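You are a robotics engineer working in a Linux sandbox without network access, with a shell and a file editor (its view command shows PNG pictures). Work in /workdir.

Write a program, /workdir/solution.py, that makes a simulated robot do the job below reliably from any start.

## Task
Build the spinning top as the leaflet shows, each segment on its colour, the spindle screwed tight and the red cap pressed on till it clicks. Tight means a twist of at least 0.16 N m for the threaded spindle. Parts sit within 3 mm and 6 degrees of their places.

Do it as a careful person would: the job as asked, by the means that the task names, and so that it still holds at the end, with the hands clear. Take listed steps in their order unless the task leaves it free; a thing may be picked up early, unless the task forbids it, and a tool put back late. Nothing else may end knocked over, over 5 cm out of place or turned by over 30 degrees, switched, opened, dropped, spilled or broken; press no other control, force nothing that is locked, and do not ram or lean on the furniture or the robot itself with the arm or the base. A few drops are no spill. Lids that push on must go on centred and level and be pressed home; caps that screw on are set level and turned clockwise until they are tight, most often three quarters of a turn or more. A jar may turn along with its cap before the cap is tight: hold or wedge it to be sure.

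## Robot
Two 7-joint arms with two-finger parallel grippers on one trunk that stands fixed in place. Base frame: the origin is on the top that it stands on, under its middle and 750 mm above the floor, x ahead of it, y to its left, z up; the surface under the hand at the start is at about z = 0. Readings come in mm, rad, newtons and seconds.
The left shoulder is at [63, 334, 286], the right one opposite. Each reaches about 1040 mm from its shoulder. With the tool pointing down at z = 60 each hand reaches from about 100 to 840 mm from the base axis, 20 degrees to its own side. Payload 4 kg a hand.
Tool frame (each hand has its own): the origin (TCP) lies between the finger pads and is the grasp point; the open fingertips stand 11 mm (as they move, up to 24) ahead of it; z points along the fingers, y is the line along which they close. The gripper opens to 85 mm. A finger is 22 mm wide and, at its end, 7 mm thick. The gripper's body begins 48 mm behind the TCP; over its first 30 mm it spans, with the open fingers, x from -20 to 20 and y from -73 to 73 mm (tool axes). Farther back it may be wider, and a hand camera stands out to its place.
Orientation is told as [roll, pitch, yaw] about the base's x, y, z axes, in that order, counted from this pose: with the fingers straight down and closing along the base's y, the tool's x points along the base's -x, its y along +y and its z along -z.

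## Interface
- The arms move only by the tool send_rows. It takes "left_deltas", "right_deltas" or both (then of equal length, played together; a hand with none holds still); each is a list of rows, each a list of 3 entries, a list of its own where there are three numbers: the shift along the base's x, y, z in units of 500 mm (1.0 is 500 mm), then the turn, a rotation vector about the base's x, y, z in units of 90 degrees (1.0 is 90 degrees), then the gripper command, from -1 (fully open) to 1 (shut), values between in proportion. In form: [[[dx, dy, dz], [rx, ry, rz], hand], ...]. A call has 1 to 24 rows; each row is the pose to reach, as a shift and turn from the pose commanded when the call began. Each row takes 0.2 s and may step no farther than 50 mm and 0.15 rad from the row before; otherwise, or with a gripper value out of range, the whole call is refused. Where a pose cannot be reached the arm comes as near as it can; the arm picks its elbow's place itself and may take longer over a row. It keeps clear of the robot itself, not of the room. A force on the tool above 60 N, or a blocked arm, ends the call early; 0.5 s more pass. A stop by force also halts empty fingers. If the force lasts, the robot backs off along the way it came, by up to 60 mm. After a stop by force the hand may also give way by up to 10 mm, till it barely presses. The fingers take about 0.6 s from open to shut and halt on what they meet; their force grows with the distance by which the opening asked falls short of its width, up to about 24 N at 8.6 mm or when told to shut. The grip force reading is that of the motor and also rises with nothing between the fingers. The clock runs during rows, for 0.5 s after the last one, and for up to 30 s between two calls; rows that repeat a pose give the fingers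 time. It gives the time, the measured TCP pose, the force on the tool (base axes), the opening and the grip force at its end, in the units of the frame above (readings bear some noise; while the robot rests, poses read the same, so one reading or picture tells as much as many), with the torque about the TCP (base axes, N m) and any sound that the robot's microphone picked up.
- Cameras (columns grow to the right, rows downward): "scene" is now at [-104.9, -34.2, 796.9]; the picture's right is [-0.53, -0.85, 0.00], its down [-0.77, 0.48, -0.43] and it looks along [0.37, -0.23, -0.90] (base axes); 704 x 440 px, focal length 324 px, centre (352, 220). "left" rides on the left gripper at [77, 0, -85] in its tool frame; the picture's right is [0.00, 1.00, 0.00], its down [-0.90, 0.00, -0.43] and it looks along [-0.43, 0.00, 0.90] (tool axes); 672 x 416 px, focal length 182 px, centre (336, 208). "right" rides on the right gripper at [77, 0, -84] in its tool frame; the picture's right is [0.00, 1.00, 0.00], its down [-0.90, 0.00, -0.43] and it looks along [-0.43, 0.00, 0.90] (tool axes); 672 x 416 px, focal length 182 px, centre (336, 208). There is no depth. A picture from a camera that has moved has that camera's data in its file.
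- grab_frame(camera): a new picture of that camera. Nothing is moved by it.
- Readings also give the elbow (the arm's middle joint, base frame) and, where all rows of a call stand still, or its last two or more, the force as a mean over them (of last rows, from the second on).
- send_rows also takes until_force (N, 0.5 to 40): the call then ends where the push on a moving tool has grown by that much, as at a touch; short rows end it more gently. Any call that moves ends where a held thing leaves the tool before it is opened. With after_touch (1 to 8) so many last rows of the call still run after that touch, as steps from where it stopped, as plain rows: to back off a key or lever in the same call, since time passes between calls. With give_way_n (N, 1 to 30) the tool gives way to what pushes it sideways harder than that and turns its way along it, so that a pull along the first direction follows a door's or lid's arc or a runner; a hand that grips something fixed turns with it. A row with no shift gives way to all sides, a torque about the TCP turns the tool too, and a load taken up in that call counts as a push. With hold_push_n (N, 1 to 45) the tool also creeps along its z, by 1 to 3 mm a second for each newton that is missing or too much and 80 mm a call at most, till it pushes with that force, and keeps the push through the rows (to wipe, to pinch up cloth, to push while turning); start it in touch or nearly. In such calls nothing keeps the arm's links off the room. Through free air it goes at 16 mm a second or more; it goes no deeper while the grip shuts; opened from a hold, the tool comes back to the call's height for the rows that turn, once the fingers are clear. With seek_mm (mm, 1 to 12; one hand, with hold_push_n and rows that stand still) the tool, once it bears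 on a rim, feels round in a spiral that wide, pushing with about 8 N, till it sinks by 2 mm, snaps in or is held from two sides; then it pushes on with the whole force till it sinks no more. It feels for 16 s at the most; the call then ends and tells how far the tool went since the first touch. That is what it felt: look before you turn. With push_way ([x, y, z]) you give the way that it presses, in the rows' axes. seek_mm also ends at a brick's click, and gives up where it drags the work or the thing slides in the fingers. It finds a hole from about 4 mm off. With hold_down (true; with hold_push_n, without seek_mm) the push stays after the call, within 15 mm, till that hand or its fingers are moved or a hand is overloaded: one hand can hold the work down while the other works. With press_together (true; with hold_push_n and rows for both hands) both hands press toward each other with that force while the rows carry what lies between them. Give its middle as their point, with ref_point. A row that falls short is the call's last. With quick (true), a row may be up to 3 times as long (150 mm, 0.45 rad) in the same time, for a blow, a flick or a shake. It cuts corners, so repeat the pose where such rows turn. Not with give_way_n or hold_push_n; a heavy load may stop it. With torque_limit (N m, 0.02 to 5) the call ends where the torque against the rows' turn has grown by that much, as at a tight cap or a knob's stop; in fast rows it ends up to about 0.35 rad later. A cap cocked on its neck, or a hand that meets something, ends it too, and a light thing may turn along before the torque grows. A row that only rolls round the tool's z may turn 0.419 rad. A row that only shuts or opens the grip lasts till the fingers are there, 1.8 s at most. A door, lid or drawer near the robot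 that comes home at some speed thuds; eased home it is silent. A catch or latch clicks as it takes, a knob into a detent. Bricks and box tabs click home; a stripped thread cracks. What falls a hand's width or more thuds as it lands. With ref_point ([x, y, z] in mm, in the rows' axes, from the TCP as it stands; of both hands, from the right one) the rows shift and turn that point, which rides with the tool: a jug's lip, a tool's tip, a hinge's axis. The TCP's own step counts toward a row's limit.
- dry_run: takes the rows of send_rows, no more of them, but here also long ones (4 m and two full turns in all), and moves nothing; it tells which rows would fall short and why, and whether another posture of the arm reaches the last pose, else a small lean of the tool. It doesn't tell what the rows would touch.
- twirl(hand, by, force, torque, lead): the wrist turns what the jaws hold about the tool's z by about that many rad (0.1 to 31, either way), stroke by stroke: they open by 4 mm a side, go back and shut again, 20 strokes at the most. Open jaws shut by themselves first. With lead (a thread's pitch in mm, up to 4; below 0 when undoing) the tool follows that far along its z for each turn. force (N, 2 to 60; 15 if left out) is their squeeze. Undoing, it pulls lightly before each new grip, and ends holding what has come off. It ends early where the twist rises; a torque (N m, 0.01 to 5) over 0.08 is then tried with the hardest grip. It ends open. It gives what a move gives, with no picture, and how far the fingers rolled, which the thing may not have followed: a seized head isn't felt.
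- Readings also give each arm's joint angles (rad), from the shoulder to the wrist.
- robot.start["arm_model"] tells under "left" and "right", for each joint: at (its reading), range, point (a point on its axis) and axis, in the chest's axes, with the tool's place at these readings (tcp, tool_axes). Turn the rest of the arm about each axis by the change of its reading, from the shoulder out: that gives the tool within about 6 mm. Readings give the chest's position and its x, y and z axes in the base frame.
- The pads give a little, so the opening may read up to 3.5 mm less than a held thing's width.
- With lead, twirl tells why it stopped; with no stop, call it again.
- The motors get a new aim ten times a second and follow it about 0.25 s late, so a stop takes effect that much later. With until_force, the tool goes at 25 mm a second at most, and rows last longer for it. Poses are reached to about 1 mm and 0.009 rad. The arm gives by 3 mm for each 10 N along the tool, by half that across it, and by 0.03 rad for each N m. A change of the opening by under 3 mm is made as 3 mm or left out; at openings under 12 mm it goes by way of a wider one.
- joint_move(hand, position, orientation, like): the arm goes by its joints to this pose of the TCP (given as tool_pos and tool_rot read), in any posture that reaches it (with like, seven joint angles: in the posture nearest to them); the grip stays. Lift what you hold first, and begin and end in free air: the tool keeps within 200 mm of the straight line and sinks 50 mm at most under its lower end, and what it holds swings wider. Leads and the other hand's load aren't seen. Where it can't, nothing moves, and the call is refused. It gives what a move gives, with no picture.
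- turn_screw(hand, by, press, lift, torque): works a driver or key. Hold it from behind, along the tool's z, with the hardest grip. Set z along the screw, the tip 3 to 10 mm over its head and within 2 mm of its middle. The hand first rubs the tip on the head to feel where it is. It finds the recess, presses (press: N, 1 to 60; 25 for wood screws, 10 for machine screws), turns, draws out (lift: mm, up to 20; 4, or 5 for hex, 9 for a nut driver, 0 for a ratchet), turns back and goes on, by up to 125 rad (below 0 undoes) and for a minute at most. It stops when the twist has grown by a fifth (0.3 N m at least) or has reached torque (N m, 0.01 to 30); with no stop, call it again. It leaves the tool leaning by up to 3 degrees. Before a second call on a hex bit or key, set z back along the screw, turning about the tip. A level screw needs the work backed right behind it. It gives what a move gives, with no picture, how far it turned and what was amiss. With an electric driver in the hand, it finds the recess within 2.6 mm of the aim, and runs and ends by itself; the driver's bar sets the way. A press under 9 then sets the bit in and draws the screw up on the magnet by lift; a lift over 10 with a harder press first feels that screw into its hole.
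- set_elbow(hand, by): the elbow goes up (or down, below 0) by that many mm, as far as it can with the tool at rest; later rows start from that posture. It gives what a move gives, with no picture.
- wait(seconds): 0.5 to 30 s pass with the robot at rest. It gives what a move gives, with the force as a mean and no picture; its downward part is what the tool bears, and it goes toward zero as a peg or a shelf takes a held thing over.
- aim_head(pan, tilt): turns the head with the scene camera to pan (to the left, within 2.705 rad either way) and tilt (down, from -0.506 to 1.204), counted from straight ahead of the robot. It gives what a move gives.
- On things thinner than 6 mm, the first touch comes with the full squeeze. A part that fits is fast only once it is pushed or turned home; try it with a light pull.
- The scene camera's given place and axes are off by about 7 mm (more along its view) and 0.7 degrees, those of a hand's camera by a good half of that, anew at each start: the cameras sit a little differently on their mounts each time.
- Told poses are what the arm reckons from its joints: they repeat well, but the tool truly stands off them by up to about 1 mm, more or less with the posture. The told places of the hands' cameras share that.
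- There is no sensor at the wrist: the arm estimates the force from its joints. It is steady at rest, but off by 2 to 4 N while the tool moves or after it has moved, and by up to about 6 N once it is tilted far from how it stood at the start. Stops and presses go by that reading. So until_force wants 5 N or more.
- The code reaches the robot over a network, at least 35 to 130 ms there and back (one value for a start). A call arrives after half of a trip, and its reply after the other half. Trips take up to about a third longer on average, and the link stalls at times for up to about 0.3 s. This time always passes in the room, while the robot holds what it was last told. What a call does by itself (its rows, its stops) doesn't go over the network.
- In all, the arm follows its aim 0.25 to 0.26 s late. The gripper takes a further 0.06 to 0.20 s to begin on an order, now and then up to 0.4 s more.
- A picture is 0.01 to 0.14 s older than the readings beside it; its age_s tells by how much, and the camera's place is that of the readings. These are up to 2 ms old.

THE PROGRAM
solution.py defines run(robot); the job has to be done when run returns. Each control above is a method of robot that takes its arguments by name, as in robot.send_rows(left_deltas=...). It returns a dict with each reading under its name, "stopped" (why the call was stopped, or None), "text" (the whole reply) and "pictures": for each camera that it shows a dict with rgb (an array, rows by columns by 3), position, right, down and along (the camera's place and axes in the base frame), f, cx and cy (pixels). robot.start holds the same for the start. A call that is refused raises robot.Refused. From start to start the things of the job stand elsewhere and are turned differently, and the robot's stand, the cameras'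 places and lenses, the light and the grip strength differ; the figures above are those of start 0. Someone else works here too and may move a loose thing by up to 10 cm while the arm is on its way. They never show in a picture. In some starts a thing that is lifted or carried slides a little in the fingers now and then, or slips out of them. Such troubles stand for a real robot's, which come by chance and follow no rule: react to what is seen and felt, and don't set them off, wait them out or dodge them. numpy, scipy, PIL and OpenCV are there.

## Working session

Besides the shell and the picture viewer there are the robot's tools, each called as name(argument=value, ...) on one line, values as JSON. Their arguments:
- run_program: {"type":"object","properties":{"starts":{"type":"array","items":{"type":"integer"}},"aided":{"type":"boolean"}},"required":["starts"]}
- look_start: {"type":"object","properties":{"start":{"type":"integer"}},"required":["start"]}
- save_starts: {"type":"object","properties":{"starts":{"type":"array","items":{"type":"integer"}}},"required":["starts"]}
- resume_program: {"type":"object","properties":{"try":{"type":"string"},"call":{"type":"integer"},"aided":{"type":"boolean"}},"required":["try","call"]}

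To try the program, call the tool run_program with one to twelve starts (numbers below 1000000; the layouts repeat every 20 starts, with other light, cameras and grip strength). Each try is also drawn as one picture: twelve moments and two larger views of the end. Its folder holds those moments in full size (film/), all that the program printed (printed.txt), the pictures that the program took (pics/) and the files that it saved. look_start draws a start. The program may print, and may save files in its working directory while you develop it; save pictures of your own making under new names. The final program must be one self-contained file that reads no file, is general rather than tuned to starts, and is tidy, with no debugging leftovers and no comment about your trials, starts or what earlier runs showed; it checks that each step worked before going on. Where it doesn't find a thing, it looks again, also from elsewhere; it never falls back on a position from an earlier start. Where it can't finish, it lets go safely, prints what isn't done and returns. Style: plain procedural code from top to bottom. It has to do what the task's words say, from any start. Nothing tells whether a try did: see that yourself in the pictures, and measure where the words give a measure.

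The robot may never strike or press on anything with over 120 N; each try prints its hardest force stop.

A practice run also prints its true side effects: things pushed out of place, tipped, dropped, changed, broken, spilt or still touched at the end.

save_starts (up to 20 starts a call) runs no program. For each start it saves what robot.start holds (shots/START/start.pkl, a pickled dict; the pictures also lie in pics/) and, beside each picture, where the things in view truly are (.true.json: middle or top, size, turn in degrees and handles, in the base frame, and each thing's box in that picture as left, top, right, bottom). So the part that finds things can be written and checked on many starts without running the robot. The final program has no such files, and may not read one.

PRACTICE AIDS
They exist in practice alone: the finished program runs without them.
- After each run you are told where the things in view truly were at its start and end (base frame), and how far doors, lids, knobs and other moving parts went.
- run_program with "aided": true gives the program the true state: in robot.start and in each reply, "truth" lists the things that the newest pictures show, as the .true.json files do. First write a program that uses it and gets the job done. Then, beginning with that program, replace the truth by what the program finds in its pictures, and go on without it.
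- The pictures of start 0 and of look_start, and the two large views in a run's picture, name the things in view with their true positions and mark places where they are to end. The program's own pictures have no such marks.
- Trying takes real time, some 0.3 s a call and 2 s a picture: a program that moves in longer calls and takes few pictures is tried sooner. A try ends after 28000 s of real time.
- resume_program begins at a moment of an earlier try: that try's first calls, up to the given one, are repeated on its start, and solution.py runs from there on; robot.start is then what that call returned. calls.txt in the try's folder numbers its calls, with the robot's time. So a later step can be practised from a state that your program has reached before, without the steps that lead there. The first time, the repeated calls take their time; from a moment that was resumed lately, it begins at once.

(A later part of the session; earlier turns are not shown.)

```bash
cd /workdir; cat src/d_motion.py; cat dev/astray_proto.py
```

```text
# ---------------------------------------------------------------- moving

class Setback(Exception):
    """A step did not work; the part is looked for and tried anew."""


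def call(control, **arguments):
    try:
        job["reading"] = getattr(job["robot"], control)(**arguments)
    except job["robot"].Refused as refusal:
        raise Setback("%s was refused: %s" % (control, refusal))
    job["heard"] += str(job["reading"].get("heard", ""))
    extra = [(k, v) for k, v in job["reading"].items() if not k.startswith(("left_", "right_", "chest", "head", "stopped", "clock", "text", "pictures", "truth")) and "joints allow" not in k]  # DEV
    if extra: log("    >", control, extra, job["reading"]["clock"])  # DEV
    return job["reading"]


def opening_of(hand):
    return job["reading"][hand + "_grip_width"]


def force_on(hand):
    return np.array(job["reading"][hand + "_force"])


def row(hand, shift=(0, 0, 0), turn=(0, 0, 0)):
    return [[float(v) / 500 for v in shift], [float(v) / (PI / 2) for v in turn], job["grip"][hand]]


def rows_to(hand, poses):
    """Rows through poses; their turns go on smoothly past half a circle."""
    tool, rows, last = tool_frame(hand), [], np.zeros(3)
    for goal in map(pose_frame, poses):
        turn = Rotation.from_matrix(goal[:3, :3] @ tool[:3, :3].T).as_rotvec()
        long_way = turn * (1 - 2 * PI / max(np.linalg.norm(turn), 1e-6))
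        last = min(turn, long_way, key=lambda t: np.linalg.norm(t - last))
        rows.append(row(hand, goal[:3, 3] - tool[:3, 3], last))
    return rows


def send(hand, rows, **options):
    """Plays rows; True if they all ran. It is a setback if a held part leaves the fingers meanwhile."""
    rows = mishap(hand, rows, options)  # DEV
    stopped = call("send_rows", **{hand + "_deltas": rows}, **options)["stopped"]
    if job["holding"] and (opening_of(job["holding"][0]) < 4 or "left the tool" in str(stopped)):
        name = job["holding"][1]
        lose_track(name)
        raise Setback("the %s slipped out of the fingers" % name)
    return not stopped


def shift(hand, by, step=20.0, **options):
    """Moves the hand in a straight line; True if nothing stopped it."""
    count = int(np.ceil(np.linalg.norm(by) / step - 1e-9))
    for done in range(0, count, 24):
        rows = [row(hand, np.asarray(by, float) * (i + 1) / count) for i in range(min(24, count - done))]
        if not send(hand, rows, **options):
            return False
    return True


def lower(hand, z, step=2.0, force=6.0):
    """Goes straight down to a height, or until the hand meets something; True if it got there."""
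    return shift(hand, -UP * max(0, round(tool_frame(hand)[2, 3] - z)), step, until_force=force)


def set_grip(hand, opening):
    job["grip"][hand] = float(np.clip(1 - 2 * opening / 85, -1, 1))
    send(hand, [row(hand)])


def trim(hand, pose):
    """Corrects the hand's pose in the whole millimetres and half degrees in which the arm aims."""
    for _ in range(3):
        tool, goal = tool_frame(hand), pose_frame(pose)
        off = goal[:3, 3] - tool[:3, 3]
        turn = Rotation.from_matrix(goal[:3, :3] @ tool[:3, :3].T).as_rotvec() / np.radians(0.5)
        off, turn = np.round(off) * (abs(off) > 0.56), np.round(turn) * (abs(turn) > 0.65) * np.radians(0.5)
        if np.linalg.norm(off) > 40 or np.linalg.norm(turn) > 0.14:
            raise Setback("the arm is not where it was sent")
        if not (off.any() or turn.any()):
            return
        send(hand, [row(hand, off, turn)])


def near(hand, pose):
    """The pose with its heading counted from the hand's present one."""
    heading = pose_now(hand)[3]
    return np.r_[pose[:3], heading + wrap(pose[3] - heading), pose[4]]


def in_reach(hand, path):
    """Whether the robot itself says that it can follow a path."""
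    picked = np.unique(np.linspace(0, len(path) - 1, 24).round().astype(int))
    try:
        verdict = job["robot"].dry_run(**{hand + "_deltas": rows_to(hand, path[picked])})["text"]
        if "short" in verdict: log("  dry", verdict[:200], path[0], path[-1], job["reading"][hand + "_joint angles"])  # DEV
        return "short" not in verdict
    except job["robot"].Refused:
        import traceback; log("  dry refused", traceback.format_exc()[-300:])  # DEV
        return False


def raise_elbow(hand):
    """Brings the elbow back up where it has sagged to one side."""
    sag = postures(hand, [pose_now(hand)])[1][0, 2] - job["reading"][hand + "_elbow"][2]
    if sag > 14:
        call("set_elbow", hand=hand, by=float(sag + 5))


def follow(hand, path):
    for piece in np.array_split(np.vstack([path, path[-1]]), len(path) // 16 + 1):
        if not send(hand, rows_to(hand, piece)):
            raise Setback("the %s arm was stopped: %s" % (hand, job["reading"]["stopped"]))
        if np.linalg.norm(tool_frame(hand)[:3, 3] - piece[-1, :3]) > 8:
            raise Setback("the %s arm fell short" % hand)
        raise_elbow(hand)


def travel(hand, goal, skip=(), load=None, then=()):
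    """Takes the hand to a pose by a clear way; then are poses that it must be able to go on to."""
    for path, _ in zip(routes(hand, pose_now(hand), goal, opening_of(hand), skip, load), range(5)):
        if in_reach(hand, np.vstack([path] + [np.tile(pose, (len(path) // 20 + 1, 1)) for pose in then])):
            job["away"].add(hand)
            follow(hand, path)
            return True
    log("  no travel", hand, pose_now(hand), goal, clearance(hand, [pose_now(hand), goal], opening_of(hand), skip, load)[0])  # DEV
    return False


def set_posture(hand, pose):
    """Goes by the joints to a pose high above the table, elbow up."""
    tool = pose_frame(pose)
    angles = Rotation.from_matrix(tool[:3, :3] @ FINGERS_DOWN).as_euler("xyz")
    try:
        call("joint_move", hand=hand, position=pose[:3].tolist(), orientation=angles.tolist(),
             like=postures(hand, [pose])[0][0].tolist())
    except Setback:
        return False
    return True


def twisted(hand):
    """Whether the wrist has flipped into the posture that leaves the hand little room to turn."""
    angles = job["reading"][hand + "_joint angles"]
    return angles[5] < 0 or abs(wrap(angles[4])) > 2.4


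def park(hand):
    """Takes an empty hand to its waiting place."""
    if hand not in job["away"]:
        return
    if not travel(hand, home(hand)):
        shift(hand, UP * max(0.0, home(hand)[2] - tool_frame(hand)[2, 3]), 30)
    if twisted(hand) or abs(job["reading"][hand + "_joint angles"][2]) > 0.45 or np.linalg.norm((pose_now(hand) - home(hand))[:3]) > 10:
        set_posture(hand, home(hand))
    job["away"].discard(hand)
    job["parked"][hand] = arm_capsules(hand)


def look(camera):
    reply = job["robot"].grab_frame(camera=camera)
    job["truth"] = reply.get("truth")  # DEV
    return view_of(reply["pictures"][camera], camera)

import os
BOSS=float(os.environ.get('BOSS',20)); HW=float(os.environ.get('HW',3))
def signs_of(view, name, on_top):
    """Two maps: of a part's colour and of dark holes. 1 is where a view shows it, -1 where not, 0 where it cannot tell."""
    masks, body = colours(view), job["body"][view["camera"]]
    blind = [lathe((13, 90), (13, job["top"]))] if "lid" not in job["loose"] else [lathe((5, FLOOR_Z), (5, POST_Z))] * (name != "lid")
    if not on_top:
        blind.append(lathe((50, 55), (57, 70), (57, 88)))
    elif name in SEGMENTS:
        patch = patch_points(SEGMENTS.index(name))
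        blind += [patch[:4], patch[[3, 4, 5, 0]]]
    if name in ("ballast", "lid"):
        shown = masks["plain"] & (abs(masks["blueness"] - (0.02 if name == "ballast" else -0.075)) < 0.055)
    else:
        shown = masks[COLOUR[name]] & (masks["strength"] > 0.6 * (name in ("sleeve", "cap")))
    dark = cv2.morphologyEx(masks["light"], cv2.MORPH_BLACKHAT, np.ones((19, 19), np.uint8)) > 0.45
    clear = 1 - paint(view, view["fingers"] + [apply(body, piece) for piece in blind])
    return np.float32([np.where(shown, 1, dark - 1), 2 * dark - 1]) * clear


def find_askew(views, name, middle, reach):
    """The frame of a part that lies anyhow near a point, and its quality: random frames climb to cover its colour."""
    pieces = [piece[::2] if len(piece) > 15 else piece for piece in SHAPE[name][name == "lid":]]
    if name == "lid": pieces = [lathe((14.2, BOSS), (14.2, 36), corners=6)]
    origin, dice = frame(-np.vstack(pieces).mean(0)), np.random.default_rng()
    corners = [np.round(project(view, middle)).astype(int) - 130 for view in views]
    signs = [[cv2.warpAffine(sign, np.float32([[1, 0, -u], [0, 1, -v]]), (260, 260))
              for sign in signs_of(view, name, middle[2] > FLOOR_Z)] for view, (u, v) in zip(views, corners)]

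    def cover(place):
        place = place @ origin
        layers = [apply(place, piece) for piece in pieces], [p for p, _, kind in part_features(name, place) if kind == "face"]
        total = sum(weight * sign[paint(view, layer, sign.shape, corner).view(bool)].sum()
                    for view, pair, corner in zip(views, signs, corners) for weight, sign, layer in zip((1, HW), pair, layers) if layer)
        return total * (1 if lean_of(place) < 1.2 else 0 if name == "lid" else 0.95 if name in SEGMENTS else 1)

    steps = np.arange(-reach, reach + 1, 4.0)
    spots = middle + box(steps, steps, np.arange(-28, 29, 4.0))
    votes = sum(sample(cv2.GaussianBlur(pair[0], (0, 0), 6), project(view, spots)[None] - corner)[0]
                for view, pair, corner in zip(views, signs, corners))
    places = [frame(spots[i], Rotation.random().as_matrix()) for i in dice.choice(np.argsort(votes)[-60:], 1000)]
    found = []
    for upward in (1,) if name == "lid" else (1, -1):
        ranked = [(cover(place), place) for place in places if upward * place[2, 2] > 0]
        for count, step in ((24, 1.0), (12, 0.6), (6, 0.3), (4, 0.15)):
            ranked = sorted(ranked, key=lambda r: -r[0])[:count]
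            for i in list(range(count)) * 60:
                place = nudge(ranked[i][1], step * dice.normal(size=6) * (3, 3, 4, 0.25, 0.25, 0.25))
                ranked[i] = max(ranked[i], (cover(place), place), key=lambda r: r[0])
        found += ranked
    ranked = found
    fits = [fit_part(views, name, place @ origin, (1.5, 1.5, 1.5, 0.08, 0.08, 0.08), (3, 2, 1.5, 1.5)) for _, place in ranked]
    area = sum(paint(view, [apply(ranked[0][1] @ origin, piece) for piece in pieces]).sum() for view in views)
    job["astray log"] = sorted([(round(float(s / area), 2), round(float(q), 2), round(np.degrees(lean_of(p)))) for (s, _), (p, q) in zip(ranked, fits)],reverse=True)[::2]
    return max([(quality + score / area, place) for (score, _), (place, quality) in zip(ranked, fits)], key=lambda f: f[0])
```

```bash
cd /workdir; cp src/b_vision.py tmp/b_vision_plain.py; cp tmp/src_ctx8b/b_vision.py src/b_vision.py; dev/build.sh final; grep -n "DEV\|log(\|truth\|open(" solution.py; cat dev/sum.py
```

```text
1759 solution.py
203:# Hue ranges in the plane of log(R/G), log(B/G), with the mat's colour at the origin.
280:    logs = np.log(cv2.GaussianBlur(view["rgb"], (0, 0), 0.8) + 6)
283:    some = some[(np.hypot(spots[..., 0] - 250, spots[..., 1]) < 750) & (some[..., 1] > np.log(45))]
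# sum.py run-prefix : one line per try from its log
import sys,glob,re
for r in sorted(glob.glob('/workdir/runs/%s_*'%sys.argv[1]),key=lambda r:int(r.split('start')[-1])):
    try: L=open(r+'/log.txt').read().splitlines()
    except OSError: continue
    plans=[l.split()[1] for l in L if l.startswith('plan')]
    tw=[re.search(r'\[\((-?[\d.]+), ([\d.]+)\)',l) for l in L if l.startswith('  twirl')]
    print(r.split('/')[-1],'plans',len(plans),'seek',sum('  seek' in l for l in L),'over',sum('  over' in l for l in L),'slid',sum('SLID' in l for l in L),'dry',sum('  dry' in l for l in L),'tips',sum('  tips' in l for l in L),
      'twirl',[m.group(1) if m else '-' for m in tw],'heard',sorted(set(re.findall(r"'heard', '([^']*)'",'\n'.join(L)))),[l[8:] for l in L if l.startswith('SETBACK')])
```

run_program(starts=[300,301,302,303,304,305,306,307,308,309,310,311])

```text
start 300: the program ran to its end; ended at 758 s after 409 calls; force stops 0; side effects: none; picture: runs/034_start300/film.png
truly, at the start (base frame, mm): ballast weight middle [348.0, -49.0, 13.0], turned 8.0 degrees; colour segment middle [109.0, 35.0, 10.0], turned 129.0 degrees; colour segment middle [283.0, 63.0, 10.0], turned 38.0 degrees; colour segment middle [93.0, -158.0, 10.0], turned 132.0 degrees; dome lid middle [347.0, -358.0, 18.0], turned 121.0 degrees; grip sleeve middle [179.0, -634.0, 19.0], turned -9.0 degrees; threaded spindle middle [487.0, -425.0, 10.0], turned -148.0 degrees; end cap middle [239.0, -639.0, 11.0], turned 13.0 degrees; leaflet middle [550.0, -92.0, 133.0], turned -88.0 degrees; spinning top body middle [293.0, -190.0, 62.0], turned -90.0 degrees
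truly, at the end (base frame, mm): ballast weight middle [293.0, -191.0, 69.0], turned 116.0 degrees; colour segment middle [291.0, -220.0, 75.0], turned -93.0 degrees; colour segment middle [319.0, -176.0, 75.0], turned 27.0 degrees; colour segment middle [267.0, -174.0, 75.0], turned 148.0 degrees; dome lid middle [293.0, -190.0, 87.0], turned -92.0 degrees; grip sleeve middle [294.0, -190.0, 139.0], turned -156.0 degrees; threaded spindle middle [293.0, -190.0, 138.0], turned -85.0 degrees; end cap middle [293.0, -190.0, 172.0], turned -121.0 degrees
Setback: the cap is not where it was seen
The top is built.

start 301: the program ran to its end; ended at 947 s after 521 calls; force stops 0; side effects: none; picture: runs/034_start301/film.png
truly, at the start (base frame, mm): ballast weight middle [259.0, 285.0, 13.0], turned -94.0 degrees; colour segment middle [343.0, 124.0, 10.0], turned 68.0 degrees; colour segment middle [353.0, 206.0, 10.0], turned 100.0 degrees; colour segment middle [79.0, 75.0, 10.0], turned 80.0 degrees; dome lid middle [249.0, -194.0, 18.0], turned -48.0 degrees; grip sleeve middle [186.0, 37.0, 19.0], turned -27.0 degrees; threaded spindle middle [419.0, -372.0, 10.0], turned -29.0 degrees; end cap middle [186.0, -395.0, 11.0], turned -60.0 degrees; leaflet middle [550.0, -47.0, 133.0], turned -85.0 degrees; spinning top body middle [293.0, -40.0, 62.0], turned -90.0 degrees
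truly, at the end (base frame, mm): ballast weight middle [293.0, -40.0, 69.0], turned 125.0 degrees; colour segment middle [291.0, -70.0, 75.0], turned -92.0 degrees; colour segment middle [320.0, -26.0, 75.0], turned 28.0 degrees; colour segment middle [268.0, -25.0, 75.0], turned 147.0 degrees; dome lid middle [293.0, -40.0, 86.0], turned 87.0 degrees; grip sleeve middle [293.0, -40.0, 139.0], turned -118.0 degrees; threaded spindle middle [293.0, -40.0, 137.0], turned 55.0 degrees; end cap middle [293.0, -40.0, 172.0], turned 65.0 degrees; wafer cone middle [387.0, -782.0, 49.0], turned -90.0 degrees; wafer rim middle [277.0, -765.0, 9.0], turned -98.0 degrees
Setback: the blue slipped out of the fingers
Setback: the cap is not where it was seen
The top is built.

start 302: the program ran to its end; ended at 695 s after 334 calls; force stops 0; side effects: none; picture: runs/034_start302/film.png
truly, at the start (base frame, mm): ballast weight middle [387.0, 185.0, 13.0], turned -157.0 degrees; colour segment middle [422.0, 286.0, 10.0], turned 49.0 degrees; colour segment middle [185.0, 346.0, 10.0], turned -138.0 degrees; colour segment middle [62.0, 122.0, 10.0], turned -140.0 degrees; dome lid middle [338.0, -146.0, 18.0], turned -53.0 degrees; grip sleeve middle [284.0, 114.0, 19.0], turned 17.0 degrees; threaded spindle middle [106.0, -106.0, 10.0], turned 26.0 degrees; end cap middle [366.0, -344.0, 11.0], turned 107.0 degrees; leaflet middle [537.0, -25.0, 133.0], turned -90.0 degrees; spinning top body middle [293.0, 10.0, 62.0], turned -90.0 degrees
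truly, at the end (base frame, mm): ballast weight middle [293.0, 10.0, 68.0], turned -54.0 degrees; colour segment middle [292.0, -19.0, 75.0], turned -91.0 degrees; colour segment middle [319.0, 25.0, 74.0], turned 28.0 degrees; colour segment middle [267.0, 25.0, 74.0], turned 148.0 degrees; dome lid middle [293.0, 10.0, 86.0], turned 88.0 degrees; grip sleeve middle [292.0, 11.0, 139.0], turned -2.0 degrees; threaded spindle middle [293.0, 10.0, 137.0], turned 41.0 degrees; end cap middle [293.0, 10.0, 172.0], turned -40.0 degrees; wafer cone middle [387.0, -732.0, 49.0], turned -90.0 degrees; wafer rim middle [277.0, -715.0, 9.0], turned -98.0 degrees; wafer cone middle [387.0, -800.0, 49.0], turned -90.0 degrees
The top is built.

start 303: the program ran to its end; ended at 755 s after 380 calls; force stops 0; side effects: none; picture: runs/034_start303/film.png
truly, at the start (base frame, mm): ballast weight middle [324.0, 330.0, 13.0], turned -86.0 degrees; colour segment middle [137.0, 472.0, 10.0], turned 44.0 degrees; colour segment middle [187.0, 141.0, 10.0], turned 20.0 degrees; colour segment middle [315.0, 244.0, 10.0], turned -23.0 degrees; dome lid middle [306.0, -64.0, 18.0], turned -68.0 degrees; grip sleeve middle [237.0, -177.0, 19.0], turned -92.0 degrees; threaded spindle middle [180.0, -20.0, 10.0], turned -165.0 degrees; end cap middle [171.0, -276.0, 11.0], turned 59.0 degrees; spinning top body middle [293.0, 110.0, 62.0], turned -90.0 degrees; leaflet middle [574.0, 147.0, 133.0], turned -86.0 degrees
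truly, at the end (base frame, mm): ballast weight middle [292.0, 110.0, 69.0], turned -43.0 degrees; colour segment middle [291.0, 80.0, 75.0], turned -92.0 degrees; colour segment middle [320.0, 124.0, 75.0], turned 28.0 degrees; colour segment middle [268.0, 126.0, 75.0], turned 147.0 degrees; dome lid middle [293.0, 110.0, 87.0], turned -153.0 degrees; grip sleeve middle [293.0, 110.0, 139.0], turned 47.0 degrees; threaded spindle middle [293.0, 110.0, 138.0], turned 43.0 degrees; end cap middle [293.0, 110.0, 172.0], turned 31.0 degrees; wafer cone middle [387.0, -632.0, 49.0], turned -90.0 degrees; wafer rim middle [277.0, -615.0, 9.0], turned -98.0 degrees; wafer cone middle [387.0, -700.0, 49.0], turned -90.0 degrees; wooden cone stand middle [387.0, -700.0, 33.0], turned -90.0 degrees; wafer cone middle [387.0, -768.0, 49.0], turned -90.0 degrees
The top is built.

start 304: the program ran to its end; ended at 802 s after 396 calls; force stops 0; side effects: none; picture: runs/034_start304/film.png
truly, at the start (base frame, mm): ballast weight middle [326.0, 278.0, 13.0], turned 11.0 degrees; colour segment middle [412.0, 384.0, 10.0], turned 122.0 degrees; colour segment middle [192.0, 333.0, 10.0], turned 115.0 degrees; colour segment middle [125.0, 121.0, 10.0], turned -114.0 degrees; dome lid middle [250.0, -51.0, 18.0], turned 117.0 degrees; grip sleeve middle [274.0, -170.0, 19.0], turned -9.0 degrees; threaded spindle middle [302.0, -301.0, 10.0], turned -143.0 degrees; end cap middle [347.0, -227.0, 11.0], turned -62.0 degrees; leaflet middle [518.0, 49.0, 133.0], turned -77.0 degrees; spinning top body middle [243.0, 110.0, 62.0], turned -90.0 degrees
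truly, at the end (base frame, mm): ballast weight middle [243.0, 109.0, 69.0], turned 150.0 degrees; colour segment middle [242.0, 80.0, 75.0], turned -93.0 degrees; colour segment middle [270.0, 123.0, 75.0], turned 27.0 degrees; colour segment middle [218.0, 126.0, 75.0], turned 147.0 degrees; dome lid middle [243.0, 110.0, 87.0], turned 27.0 degrees; grip sleeve middle [243.0, 110.0, 140.0], turned 127.0 degrees; threaded spindle middle [243.0, 110.0, 138.0], turned 17.0 degrees; end cap middle [243.0, 110.0, 172.0], turned 74.0 degrees; wafer cone middle [337.0, -632.0, 49.0], turned -90.0 degrees; wafer cone middle [337.0, -700.0, 49.0], turned -90.0 degrees; wafer rim middle [227.0, -615.0, 9.0], turned -98.0 degrees; wooden cone stand middle [337.0, -700.0, 33.0], turned -90.0 degrees; wafer cone middle [337.0, -768.0, 49.0], turned -90.0 degrees
The top is built.

start 305: the program ran to its end; ended at 742 s after 382 calls; force stops 0; side effects: none; picture: runs/034_start305/film.png
truly, at the start (base frame, mm): ballast weight middle [379.0, 275.0, 13.0], turned -48.0 degrees; colour segment middle [249.0, 312.0, 10.0], turned -143.0 degrees; colour segment middle [405.0, 391.0, 10.0], turned -120.0 degrees; colour segment middle [263.0, 455.0, 10.0], turned -52.0 degrees; dome lid middle [373.0, -48.0, 18.0], turned -18.0 degrees; grip sleeve middle [246.0, -148.0, 19.0], turned -13.0 degrees; threaded spindle middle [160.0, 68.0, 10.0], turned -56.0 degrees; end cap middle [364.0, -172.0, 11.0], turned 160.0 degrees; spinning top body middle [293.0, 110.0, 62.0], turned -90.0 degrees; leaflet middle [576.0, 101.0, 133.0], turned -93.0 degrees
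truly, at the end (base frame, mm): ballast weight middle [293.0, 111.0, 68.0], turned 56.0 degrees; colour segment middle [292.0, 81.0, 74.0], turned -91.0 degrees; colour segment middle [319.0, 125.0, 74.0], turned 29.0 degrees; colour segment middle [267.0, 125.0, 74.0], turned 148.0 degrees; dome lid middle [293.0, 110.0, 86.0], turned -91.0 degrees; grip sleeve middle [293.0, 109.0, 139.0], turned 129.0 degrees; threaded spindle middle [293.0, 110.0, 137.0], turned -12.0 degrees; end cap middle [293.0, 110.0, 172.0], turned -61.0 degrees; wafer cone middle [387.0, -632.0, 49.0], turned -90.0 degrees; wafer rim middle [277.0, -615.0, 9.0], turned -98.0 degrees; wafer cone middle [387.0, -700.0, 49.0], turned -90.0 degrees; wooden cone stand middle [387.0, -700.0, 33.0], turned -90.0 degrees; wafer cone middle [387.0, -768.0, 49.0], turned -90.0 degrees
The top is built.

start 306: the program ran to its end; ended at 794 s after 397 calls; force stops 0; side effects: none; picture: runs/034_start306/film.png
truly, at the start (base frame, mm): ballast weight middle [170.0, 300.0, 13.0], turned 121.0 degrees; colour segment middle [329.0, 473.0, 10.0], turned 143.0 degrees; colour segment middle [95.0, 197.0, 10.0], turned -172.0 degrees; colour segment middle [298.0, 255.0, 10.0], turned 95.0 degrees; dome lid middle [528.0, -287.0, 18.0], turned -90.0 degrees; grip sleeve middle [325.0, -168.0, 19.0], turned -144.0 degrees; threaded spindle middle [219.0, -21.0, 10.0], turned 111.0 degrees; end cap middle [246.0, -141.0, 11.0], turned -32.0 degrees; leaflet middle [518.0, 162.0, 133.0], turned -79.0 degrees; spinning top body middle [293.0, 60.0, 62.0], turned -90.0 degrees
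truly, at the end (base frame, mm): ballast weight middle [293.0, 60.0, 68.0], turned -179.0 degrees; colour segment middle [291.0, 30.0, 75.0], turned -92.0 degrees; colour segment middle [319.0, 74.0, 74.0], turned 28.0 degrees; colour segment middle [267.0, 76.0, 74.0], turned 148.0 degrees; dome lid middle [293.0, 60.0, 86.0], turned 28.0 degrees; grip sleeve middle [292.0, 60.0, 139.0], turned -2.0 degrees; threaded spindle middle [293.0, 60.0, 137.0], turned 41.0 degrees; end cap middle [293.0, 60.0, 172.0], turned 100.0 degrees; wafer cone middle [387.0, -682.0, 49.0], turned -90.0 degrees; wafer rim middle [277.0, -665.0, 9.0], turned -98.0 degrees; wafer cone middle [387.0, -750.0, 49.0], turned -90.0 degrees; wooden cone stand middle [387.0, -750.0, 33.0], turned -90.0 degrees; wafer cone middle [387.0, -818.0, 49.0], turned -90.0 degrees
The top is built.

start 307: the program ran to its end; ended at 1279 s after 685 calls; force stops 0; side effects: none; picture: runs/034_start307/film.png
truly, at the start (base frame, mm): ballast weight middle [273.0, 209.0, 13.0], turned -172.0 degrees; colour segment middle [173.0, 201.0, 10.0], turned -148.0 degrees; colour segment middle [275.0, 311.0, 10.0], turned 57.0 degrees; colour segment middle [225.0, 419.0, 10.0], turned 60.0 degrees; dome lid middle [129.0, -113.0, 18.0], turned 115.0 degrees; grip sleeve middle [257.0, -250.0, 19.0], turned 111.0 degrees; threaded spindle middle [346.0, -83.0, 10.0], turned -22.0 degrees; end cap middle [148.0, -309.0, 11.0], turned 69.0 degrees; leaflet middle [516.0, 62.0, 133.0], turned -89.0 degrees; spinning top body middle [243.0, 60.0, 62.0], turned -90.0 degrees
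truly, at the end (base frame, mm): ballast weight middle [243.0, 60.0, 68.0], turned -48.0 degrees; colour segment middle [243.0, 30.0, 74.0], turned -90.0 degrees; colour segment middle [269.0, 76.0, 74.0], turned 30.0 degrees; colour segment middle [217.0, 75.0, 74.0], turned 150.0 degrees; dome lid middle [243.0, 60.0, 86.0], turned -90.0 degrees; grip sleeve middle [243.0, 60.0, 139.0], turned -168.0 degrees; threaded spindle middle [243.0, 60.0, 137.0], turned 25.0 degrees; end cap middle [243.0, 60.0, 172.0], turned 111.0 degrees; wafer cone middle [337.0, -682.0, 49.0], turned -90.0 degrees; wafer cone middle [337.0, -750.0, 49.0], turned -90.0 degrees; wafer rim middle [227.0, -665.0, 9.0], turned -98.0 degrees; wooden cone stand middle [337.0, -750.0, 33.0], turned -90.0 degrees; wafer cone middle [337.0, -818.0, 49.0], turned -90.0 degrees
Setback: the yellow slipped out of the fingers
Setback: the sleeve slipped out of the fingers
Setback: the sleeve slipped out of the fingers
The top is built.

start 308: the program ran to its end; ended at 761 s after 383 calls; force stops 0; side effects: none; picture: runs/034_start308/film.png
truly, at the start (base frame, mm): ballast weight middle [174.0, 323.0, 13.0], turned -120.0 degrees; colour segment middle [315.0, 362.0, 10.0], turned -135.0 degrees; colour segment middle [259.0, -27.0, 10.0], turned -140.0 degrees; dome lid middle [65.0, -170.0, 18.0], turned -84.0 degrees; grip sleeve middle [209.0, 49.0, 19.0], turned -123.0 degrees; threaded spindle middle [307.0, -180.0, 10.0], turned -56.0 degrees; end cap middle [288.0, -251.0, 11.0], turned 5.0 degrees; leaflet middle [495.0, 186.0, 133.0], turned -94.0 degrees; spinning top body middle [243.0, 160.0, 62.0], turned -90.0 degrees
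truly, at the end (base frame, mm): ballast weight middle [243.0, 160.0, 68.0], turned -1.0 degrees; colour segment middle [243.0, 130.0, 74.0], turned -90.0 degrees; colour segment middle [269.0, 175.0, 74.0], turned 30.0 degrees; colour segment middle [217.0, 175.0, 74.0], turned 150.0 degrees; dome lid middle [243.0, 160.0, 86.0], turned 90.0 degrees; grip sleeve middle [243.0, 160.0, 139.0], turned 30.0 degrees; threaded spindle middle [243.0, 160.0, 137.0], turned -86.0 degrees; end cap middle [243.0, 160.0, 172.0], turned 138.0 degrees; wafer cone middle [337.0, -582.0, 49.0], turned -90.0 degrees; wafer cone middle [337.0, -650.0, 49.0], turned -90.0 degrees; wafer rim middle [227.0, -565.0, 9.0], turned -98.0 degrees; wooden cone stand middle [337.0, -650.0, 33.0], turned -90.0 degrees; wafer cone middle [337.0, -718.0, 49.0], turned -90.0 degrees
The top is built.

start 309: the program ran to its end; ended at 928 s after 723 calls; force stops 0; side effects: none; picture: runs/034_start309/film.png
truly, at the start (base frame, mm): ballast weight middle [65.0, 133.0, 13.0], turned 54.0 degrees; colour segment middle [164.0, 83.0, 10.0], turned -86.0 degrees; colour segment middle [305.0, 254.0, 10.0], turned 103.0 degrees; colour segment middle [486.0, 245.0, 10.0], turned -117.0 degrees; dome lid middle [164.0, -134.0, 18.0], turned -147.0 degrees; grip sleeve middle [361.0, -269.0, 19.0], turned -37.0 degrees; threaded spindle middle [291.0, -120.0, 10.0], turned 138.0 degrees; end cap middle [306.0, -256.0, 11.0], turned -91.0 degrees; spinning top body middle [293.0, 10.0, 62.0], turned -90.0 degrees; leaflet middle [566.0, -28.0, 133.0], turned -90.0 degrees
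truly, at the end (base frame, mm): ballast weight middle [157.0, 76.0, 18.0], turned -66.0 degrees; colour segment middle [190.0, 58.0, 10.0], turned -84.0 degrees; colour segment middle [305.0, 254.0, 10.0], turned 103.0 degrees; colour segment middle [486.0, 245.0, 10.0], turned -117.0 degrees; dome lid middle [164.0, -134.0, 18.0], turned -147.0 degrees; grip sleeve middle [361.0, -269.0, 19.0], turned -37.0 degrees; threaded spindle middle [291.0, -120.0, 10.0], turned 138.0 degrees; end cap middle [306.0, -256.0, 11.0], turned -91.0 degrees; wafer cone middle [387.0, -732.0, 49.0], turned -90.0 degrees; wafer rim middle [277.0, -715.0, 9.0], turned -98.0 degrees; wafer cone middle [387.0, -800.0, 49.0], turned -90.0 degrees
Setback: the ballast slipped out of the fingers
Setback: the ballast is not where it was seen
Setback: the ballast is not where it was seen
Setback: no way to the ballast was found
Setback: no way to the ballast was found
Setback: no way to the ballast was found
Setback: no way to the ballast was found
Setback: no way to the ballast was found
Setback: no way to the ballast was found
Setback: the ballast is not where it was seen
Setback: no way to the ballast was found
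Setback: no way to the ballast was found
Not done: ballast, red, yellow, blue, lid, spindle, sleeve, cap

start 310: the program ran to its end; ended at 826 s after 378 calls; force stops 0; side effects: none; picture: runs/034_start310/film.png
truly, at the start (base frame, mm): ballast weight middle [22.0, 174.0, 13.0], turned 8.0 degrees; colour segment middle [259.0, 217.0, 10.0], turned -3.0 degrees; colour segment middle [132.0, 235.0, 10.0], turned -70.0 degrees; colour segment middle [203.0, 102.0, 10.0], turned -90.0 degrees; dome lid middle [264.0, -422.0, 18.0], turned -169.0 degrees; grip sleeve middle [-68.0, -240.0, 19.0], turned 8.0 degrees; threaded spindle middle [102.0, -126.0, 10.0], turned -97.0 degrees; end cap middle [184.0, -286.0, 11.0], turned 52.0 degrees; leaflet middle [418.0, 40.0, 133.0], turned -96.0 degrees; spinning top body middle [143.0, 10.0, 62.0], turned -90.0 degrees
truly, at the end (base frame, mm): ballast weight middle [144.0, 10.0, 68.0], turned -98.0 degrees; colour segment middle [143.0, -20.0, 74.0], turned -92.0 degrees; colour segment middle [169.0, 24.0, 74.0], turned 29.0 degrees; colour segment middle [118.0, 25.0, 74.0], turned 149.0 degrees; dome lid middle [143.0, 10.0, 86.0], turned 88.0 degrees; grip sleeve middle [143.0, 10.0, 139.0], turned 116.0 degrees; threaded spindle middle [143.0, 10.0, 137.0], turned -159.0 degrees; end cap middle [143.0, 10.0, 172.0], turned 7.0 degrees; wafer cone middle [237.0, -732.0, 49.0], turned -90.0 degrees; wafer cone middle [237.0, -800.0, 49.0], turned -90.0 degrees; wafer rim middle [127.0, -715.0, 9.0], turned -98.0 degrees; wooden cone stand middle [237.0, -800.0, 33.0], turned -90.0 degrees
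The top is built.

start 311: the program ran to its end; ended at 671 s after 333 calls; force stops 0; side effects: none; picture: runs/034_start311/film.png
truly, at the start (base frame, mm): ballast weight middle [389.0, -21.0, 13.0], turned 178.0 degrees; colour segment middle [203.0, 286.0, 10.0], turned -56.0 degrees; colour segment middle [211.0, 130.0, 10.0], turned -167.0 degrees; colour segment middle [306.0, 61.0, 10.0], turned 171.0 degrees; dome lid middle [48.0, -180.0, 18.0], turned 140.0 degrees; grip sleeve middle [309.0, -280.0, 19.0], turned -6.0 degrees; threaded spindle middle [372.0, -342.0, 10.0], turned -106.0 degrees; end cap middle [395.0, -121.0, 11.0], turned -117.0 degrees; leaflet middle [547.0, -87.0, 133.0], turned -86.0 degrees; spinning top body middle [293.0, -90.0, 62.0], turned -90.0 degrees
truly, at the end (base frame, mm): ballast weight middle [293.0, -90.0, 69.0], turned -139.0 degrees; colour segment middle [292.0, -120.0, 75.0], turned -92.0 degrees; colour segment middle [319.0, -76.0, 75.0], turned 28.0 degrees; colour segment middle [268.0, -75.0, 74.0], turned 148.0 degrees; dome lid middle [293.0, -90.0, 86.0], turned -91.0 degrees; grip sleeve middle [293.0, -90.0, 139.0], turned 112.0 degrees; threaded spindle middle [293.0, -90.0, 137.0], turned 39.0 degrees; end cap middle [293.0, -90.0, 172.0], turned -22.0 degrees
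The top is built.
```

View /workdir/runs/034_start309/film.png

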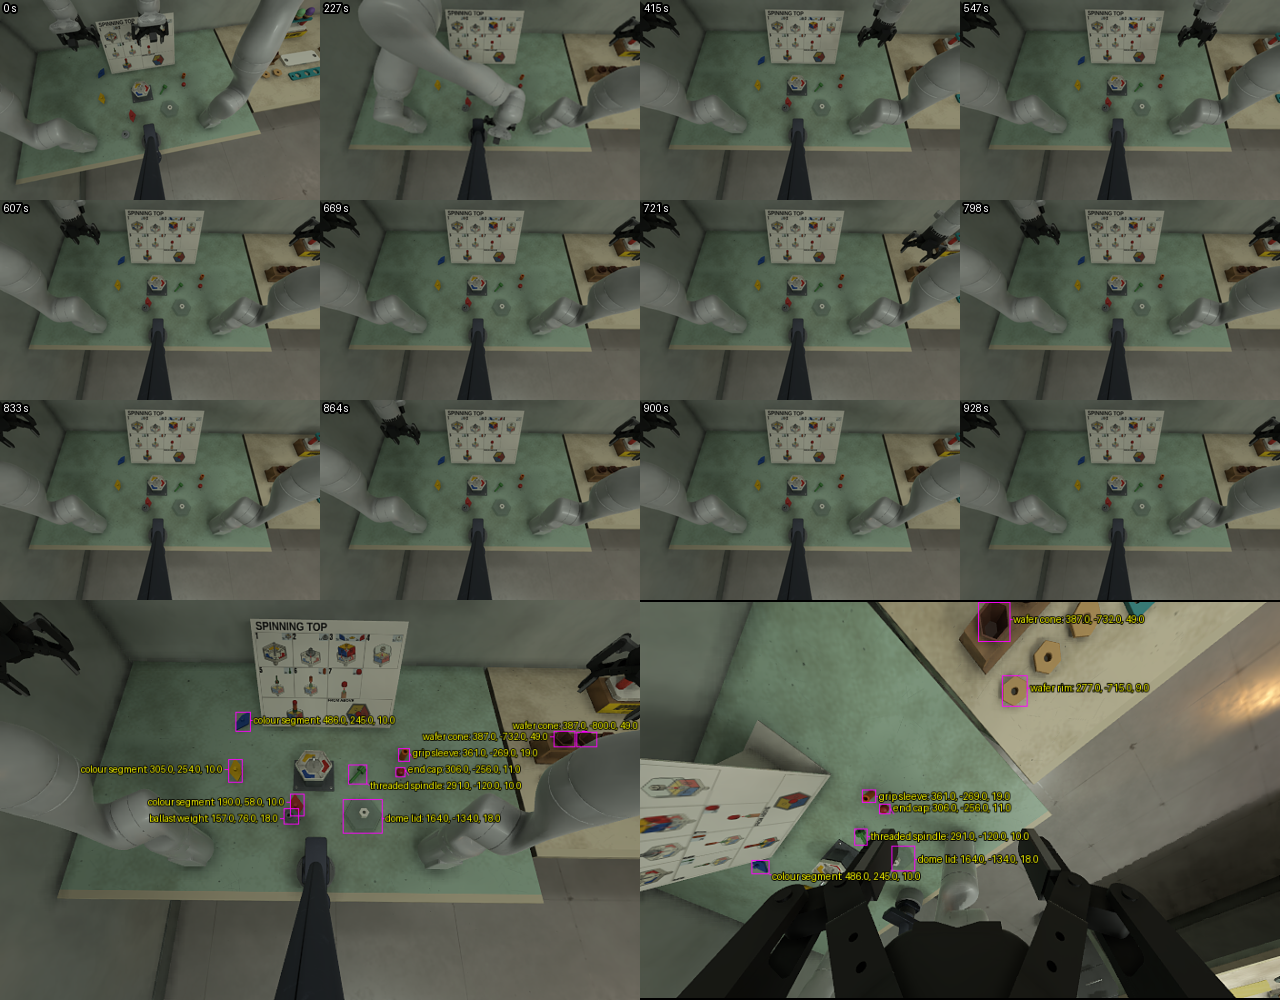

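```bash
cd /workdir; ls runs/034_start309; ls runs/034_start309/pics | grep png | tr '\n' ' ' | cut -c1-3000; echo; cut -c1-150 runs/034_start309/calls.txt | sed -n 30,130p
```

```text
calls.txt
film
film.png
pics
printed.txt
solution.py
000_left.png 000_right.png 000_scene.png 001_scene.png 009_scene.png 016_left.png 022_left.png 028_left.png 042_right.png 047_right.png 053_right.png 061_scene.png 070_right.png 072_right.png 077_right.png 098_right.png 104_right.png 110_right.png 116_scene.png 123_right.png 128_right.png 134_right.png 142_scene.png 148_left.png 154_left.png 160_left.png 173_right.png 178_right.png 183_right.png 190_scene.png 193_left.png 194_scene.png 199_right.png 200_scene.png 206_left.png 207_scene.png 214_right.png 215_scene.png 221_right.png 222_scene.png 227_left.png 228_scene.png 233_right.png 234_scene.png 239_right.png 240_scene.png 249_scene.png 252_left.png 253_scene.png 258_right.png 259_scene.png 265_left.png 266_scene.png 273_right.png 274_scene.png 280_right.png 281_scene.png 286_left.png 287_scene.png 292_right.png 293_scene.png 298_right.png 299_scene.png 308_scene.png 311_left.png 312_scene.png 317_right.png 318_scene.png 324_left.png 325_scene.png 332_right.png 333_scene.png 339_right.png 340_scene.png 345_left.png 346_scene.png 351_right.png 352_scene.png 357_right.png 358_scene.png 367_scene.png 370_left.png 371_scene.png 376_right.png 377_scene.png 383_left.png 384_scene.png 391_right.png 392_scene.png 398_right.png 399_scene.png 404_left.png 405_scene.png 410_right.png 411_scene.png 416_right.png 417_scene.png 426_scene.png 429_left.png 430_scene.png 435_right.png 436_scene.png 442_left.png 443_scene.png 450_right.png 451_scene.png 457_right.png 458_scene.png 463_left.png 464_scene.png 469_right.png 470_scene.png 475_right.png 476_scene.png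 485_scene.png 488_left.png 489_scene.png 494_right.png 495_scene.png 501_left.png 502_scene.png 509_right.png 510_scene.png 516_right.png 517_scene.png 522_left.png 523_scene.png 528_right.png 529_scene.png 534_right.png 535_scene.png 544_scene.png 547_left.png 548_scene.png 553_right.png 554_scene.png 560_left.png 561_scene.png 568_right.png 569_scene.png 575_right.png 576_scene.png 581_left.png 582_scene.png 587_right.png 588_scene.png 593_right.png 594_scene.png 603_right.png 606_right.png 609_right.png 621_right.png 626_right.png 631_right.png 636_scene.png 639_left.png 640_scene.png 645_right.png 646_scene.png 652_left.png 653_scene.png 660_right.png 661_scene.png 667_right.png 668_scene.png 673_left.png 674_scene.png 679_right.png 680_scene.png 685_right.png 686_scene.png 695_scene.png 698_left.png 699_scene.png 704_right.png 705_scene.png 711_left.png 712_scene.png 719_right.png 720_scene.png 726_right.png 727_scene.png 732_left.png 733_scene.png 738_right.png 739_scene.png 744_right.png 745_scene.png 

30 54.7 s dry_run
31 58.4 s send_rows
32 61.1 s send_rows
33 63.2 s set_elbow
34 63.2 s grab_frame
35 63.3 s dry_run
36 66.6 s send_rows
37 69.1 s send_rows
38 69.2 s grab_frame
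39 69.2 s dry_run
40 71.8 s send_rows
41 74.0 s set_elbow
42 76.6 s send_rows
43 76.6 s grab_frame
44 76.7 s dry_run
45 79.8 s send_rows
46 82.8 s send_rows
47 85.7 s send_rows
48 88.1 s joint_move
49 91.4 s grab_frame
50 93.2 s send_rows
51 93.2 s dry_run
52 96.8 s send_rows
53 99.9 s send_rows
54 103.1 s send_rows
55 105.4 s set_elbow
56 105.4 s grab_frame
57 107.0 s send_rows
58 107.1 s grab_frame
59 108.7 s send_rows
60 109.4 s send_rows
61 110.6 s send_rows
62 110.6 s grab_frame
63 111.6 s send_rows
64 111.6 s dry_run
65 114.6 s send_rows
66 116.8 s send_rows
67 118.0 s send_rows
68 118.9 s send_rows
69 119.0 s dry_run
70 122.3 s send_rows
71 125.0 s set_elbow
72 128.1 s send_rows
73 130.8 s joint_move
74 132.2 s send_rows
75 132.2 s dry_run
76 135.2 s send_rows
77 137.9 s send_rows
78 139.8 s set_elbow
79 139.8 s grab_frame
80 139.9 s dry_run
81 142.8 s send_rows
82 145.6 s send_rows
83 147.4 s set_elbow
84 147.4 s grab_frame
85 147.5 s dry_run
86 150.2 s send_rows
87 152.7 s send_rows
88 153.9 s set_elbow
89 153.9 s grab_frame
90 154.1 s dry_run
91 157.2 s send_rows
92 160.2 s send_rows
93 163.1 s send_rows
94 163.2 s grab_frame
95 164.4 s send_rows
96 164.4 s dry_run
97 167.7 s send_rows
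98 170.9 s send_rows
99 172.7 s set_elbow
100 172.7 s grab_frame
101 172.8 s dry_run
102 175.3 s send_rows
103 177.9 s send_rows
104 179.6 s set_elbow
105 179.6 s grab_frame
106 179.7 s dry_run
107 182.2 s send_rows
108 184.8 s send_rows
109 186.6 s set_elbow
110 186.6 s grab_frame
111 190.1 s send_rows
112 190.1 s dry_run
113 193.3 s send_rows
114 196.5 s send_rows
115 199.7 s send_rows
116 203.1 s joint_move
117 203.1 s grab_frame
118 204.3 s send_rows
119 204.4 s dry_run
120 207.1 s send_rows
121 210.0 s send_rows
122 212.8 s send_rows
123 212.8 s grab_frame
124 212.9 s dry_run
125 215.4 s send_rows
126 217.3 s set_elbow
127 219.9 s send_rows
128 219.9 s grab_frame
129 220.0 s dry_run
130 222.6 s send_rows
```

```bash
cd /workdir/runs/034_start309/pics; python3 -c "
import cv2,numpy as np
n=['077_right','123_right','128_right','134_right','603_right','606_right','609_right','148_left','154_left']
im=[cv2.imread(x+'.png') for x in n]
im=[cv2.putText(cv2.resize(i[40:330,130:540],None,fx=1.2,fy=1.2),t,(5,20),0,.6,(0,255,255),1) for i,t in zip(im,n)]
cv2.imwrite('/workdir/tmp/a.png',np.vstack([np.hstack(im[k:k+3]) for k in (0,3,6)]))"
```

```text
(no output)
```

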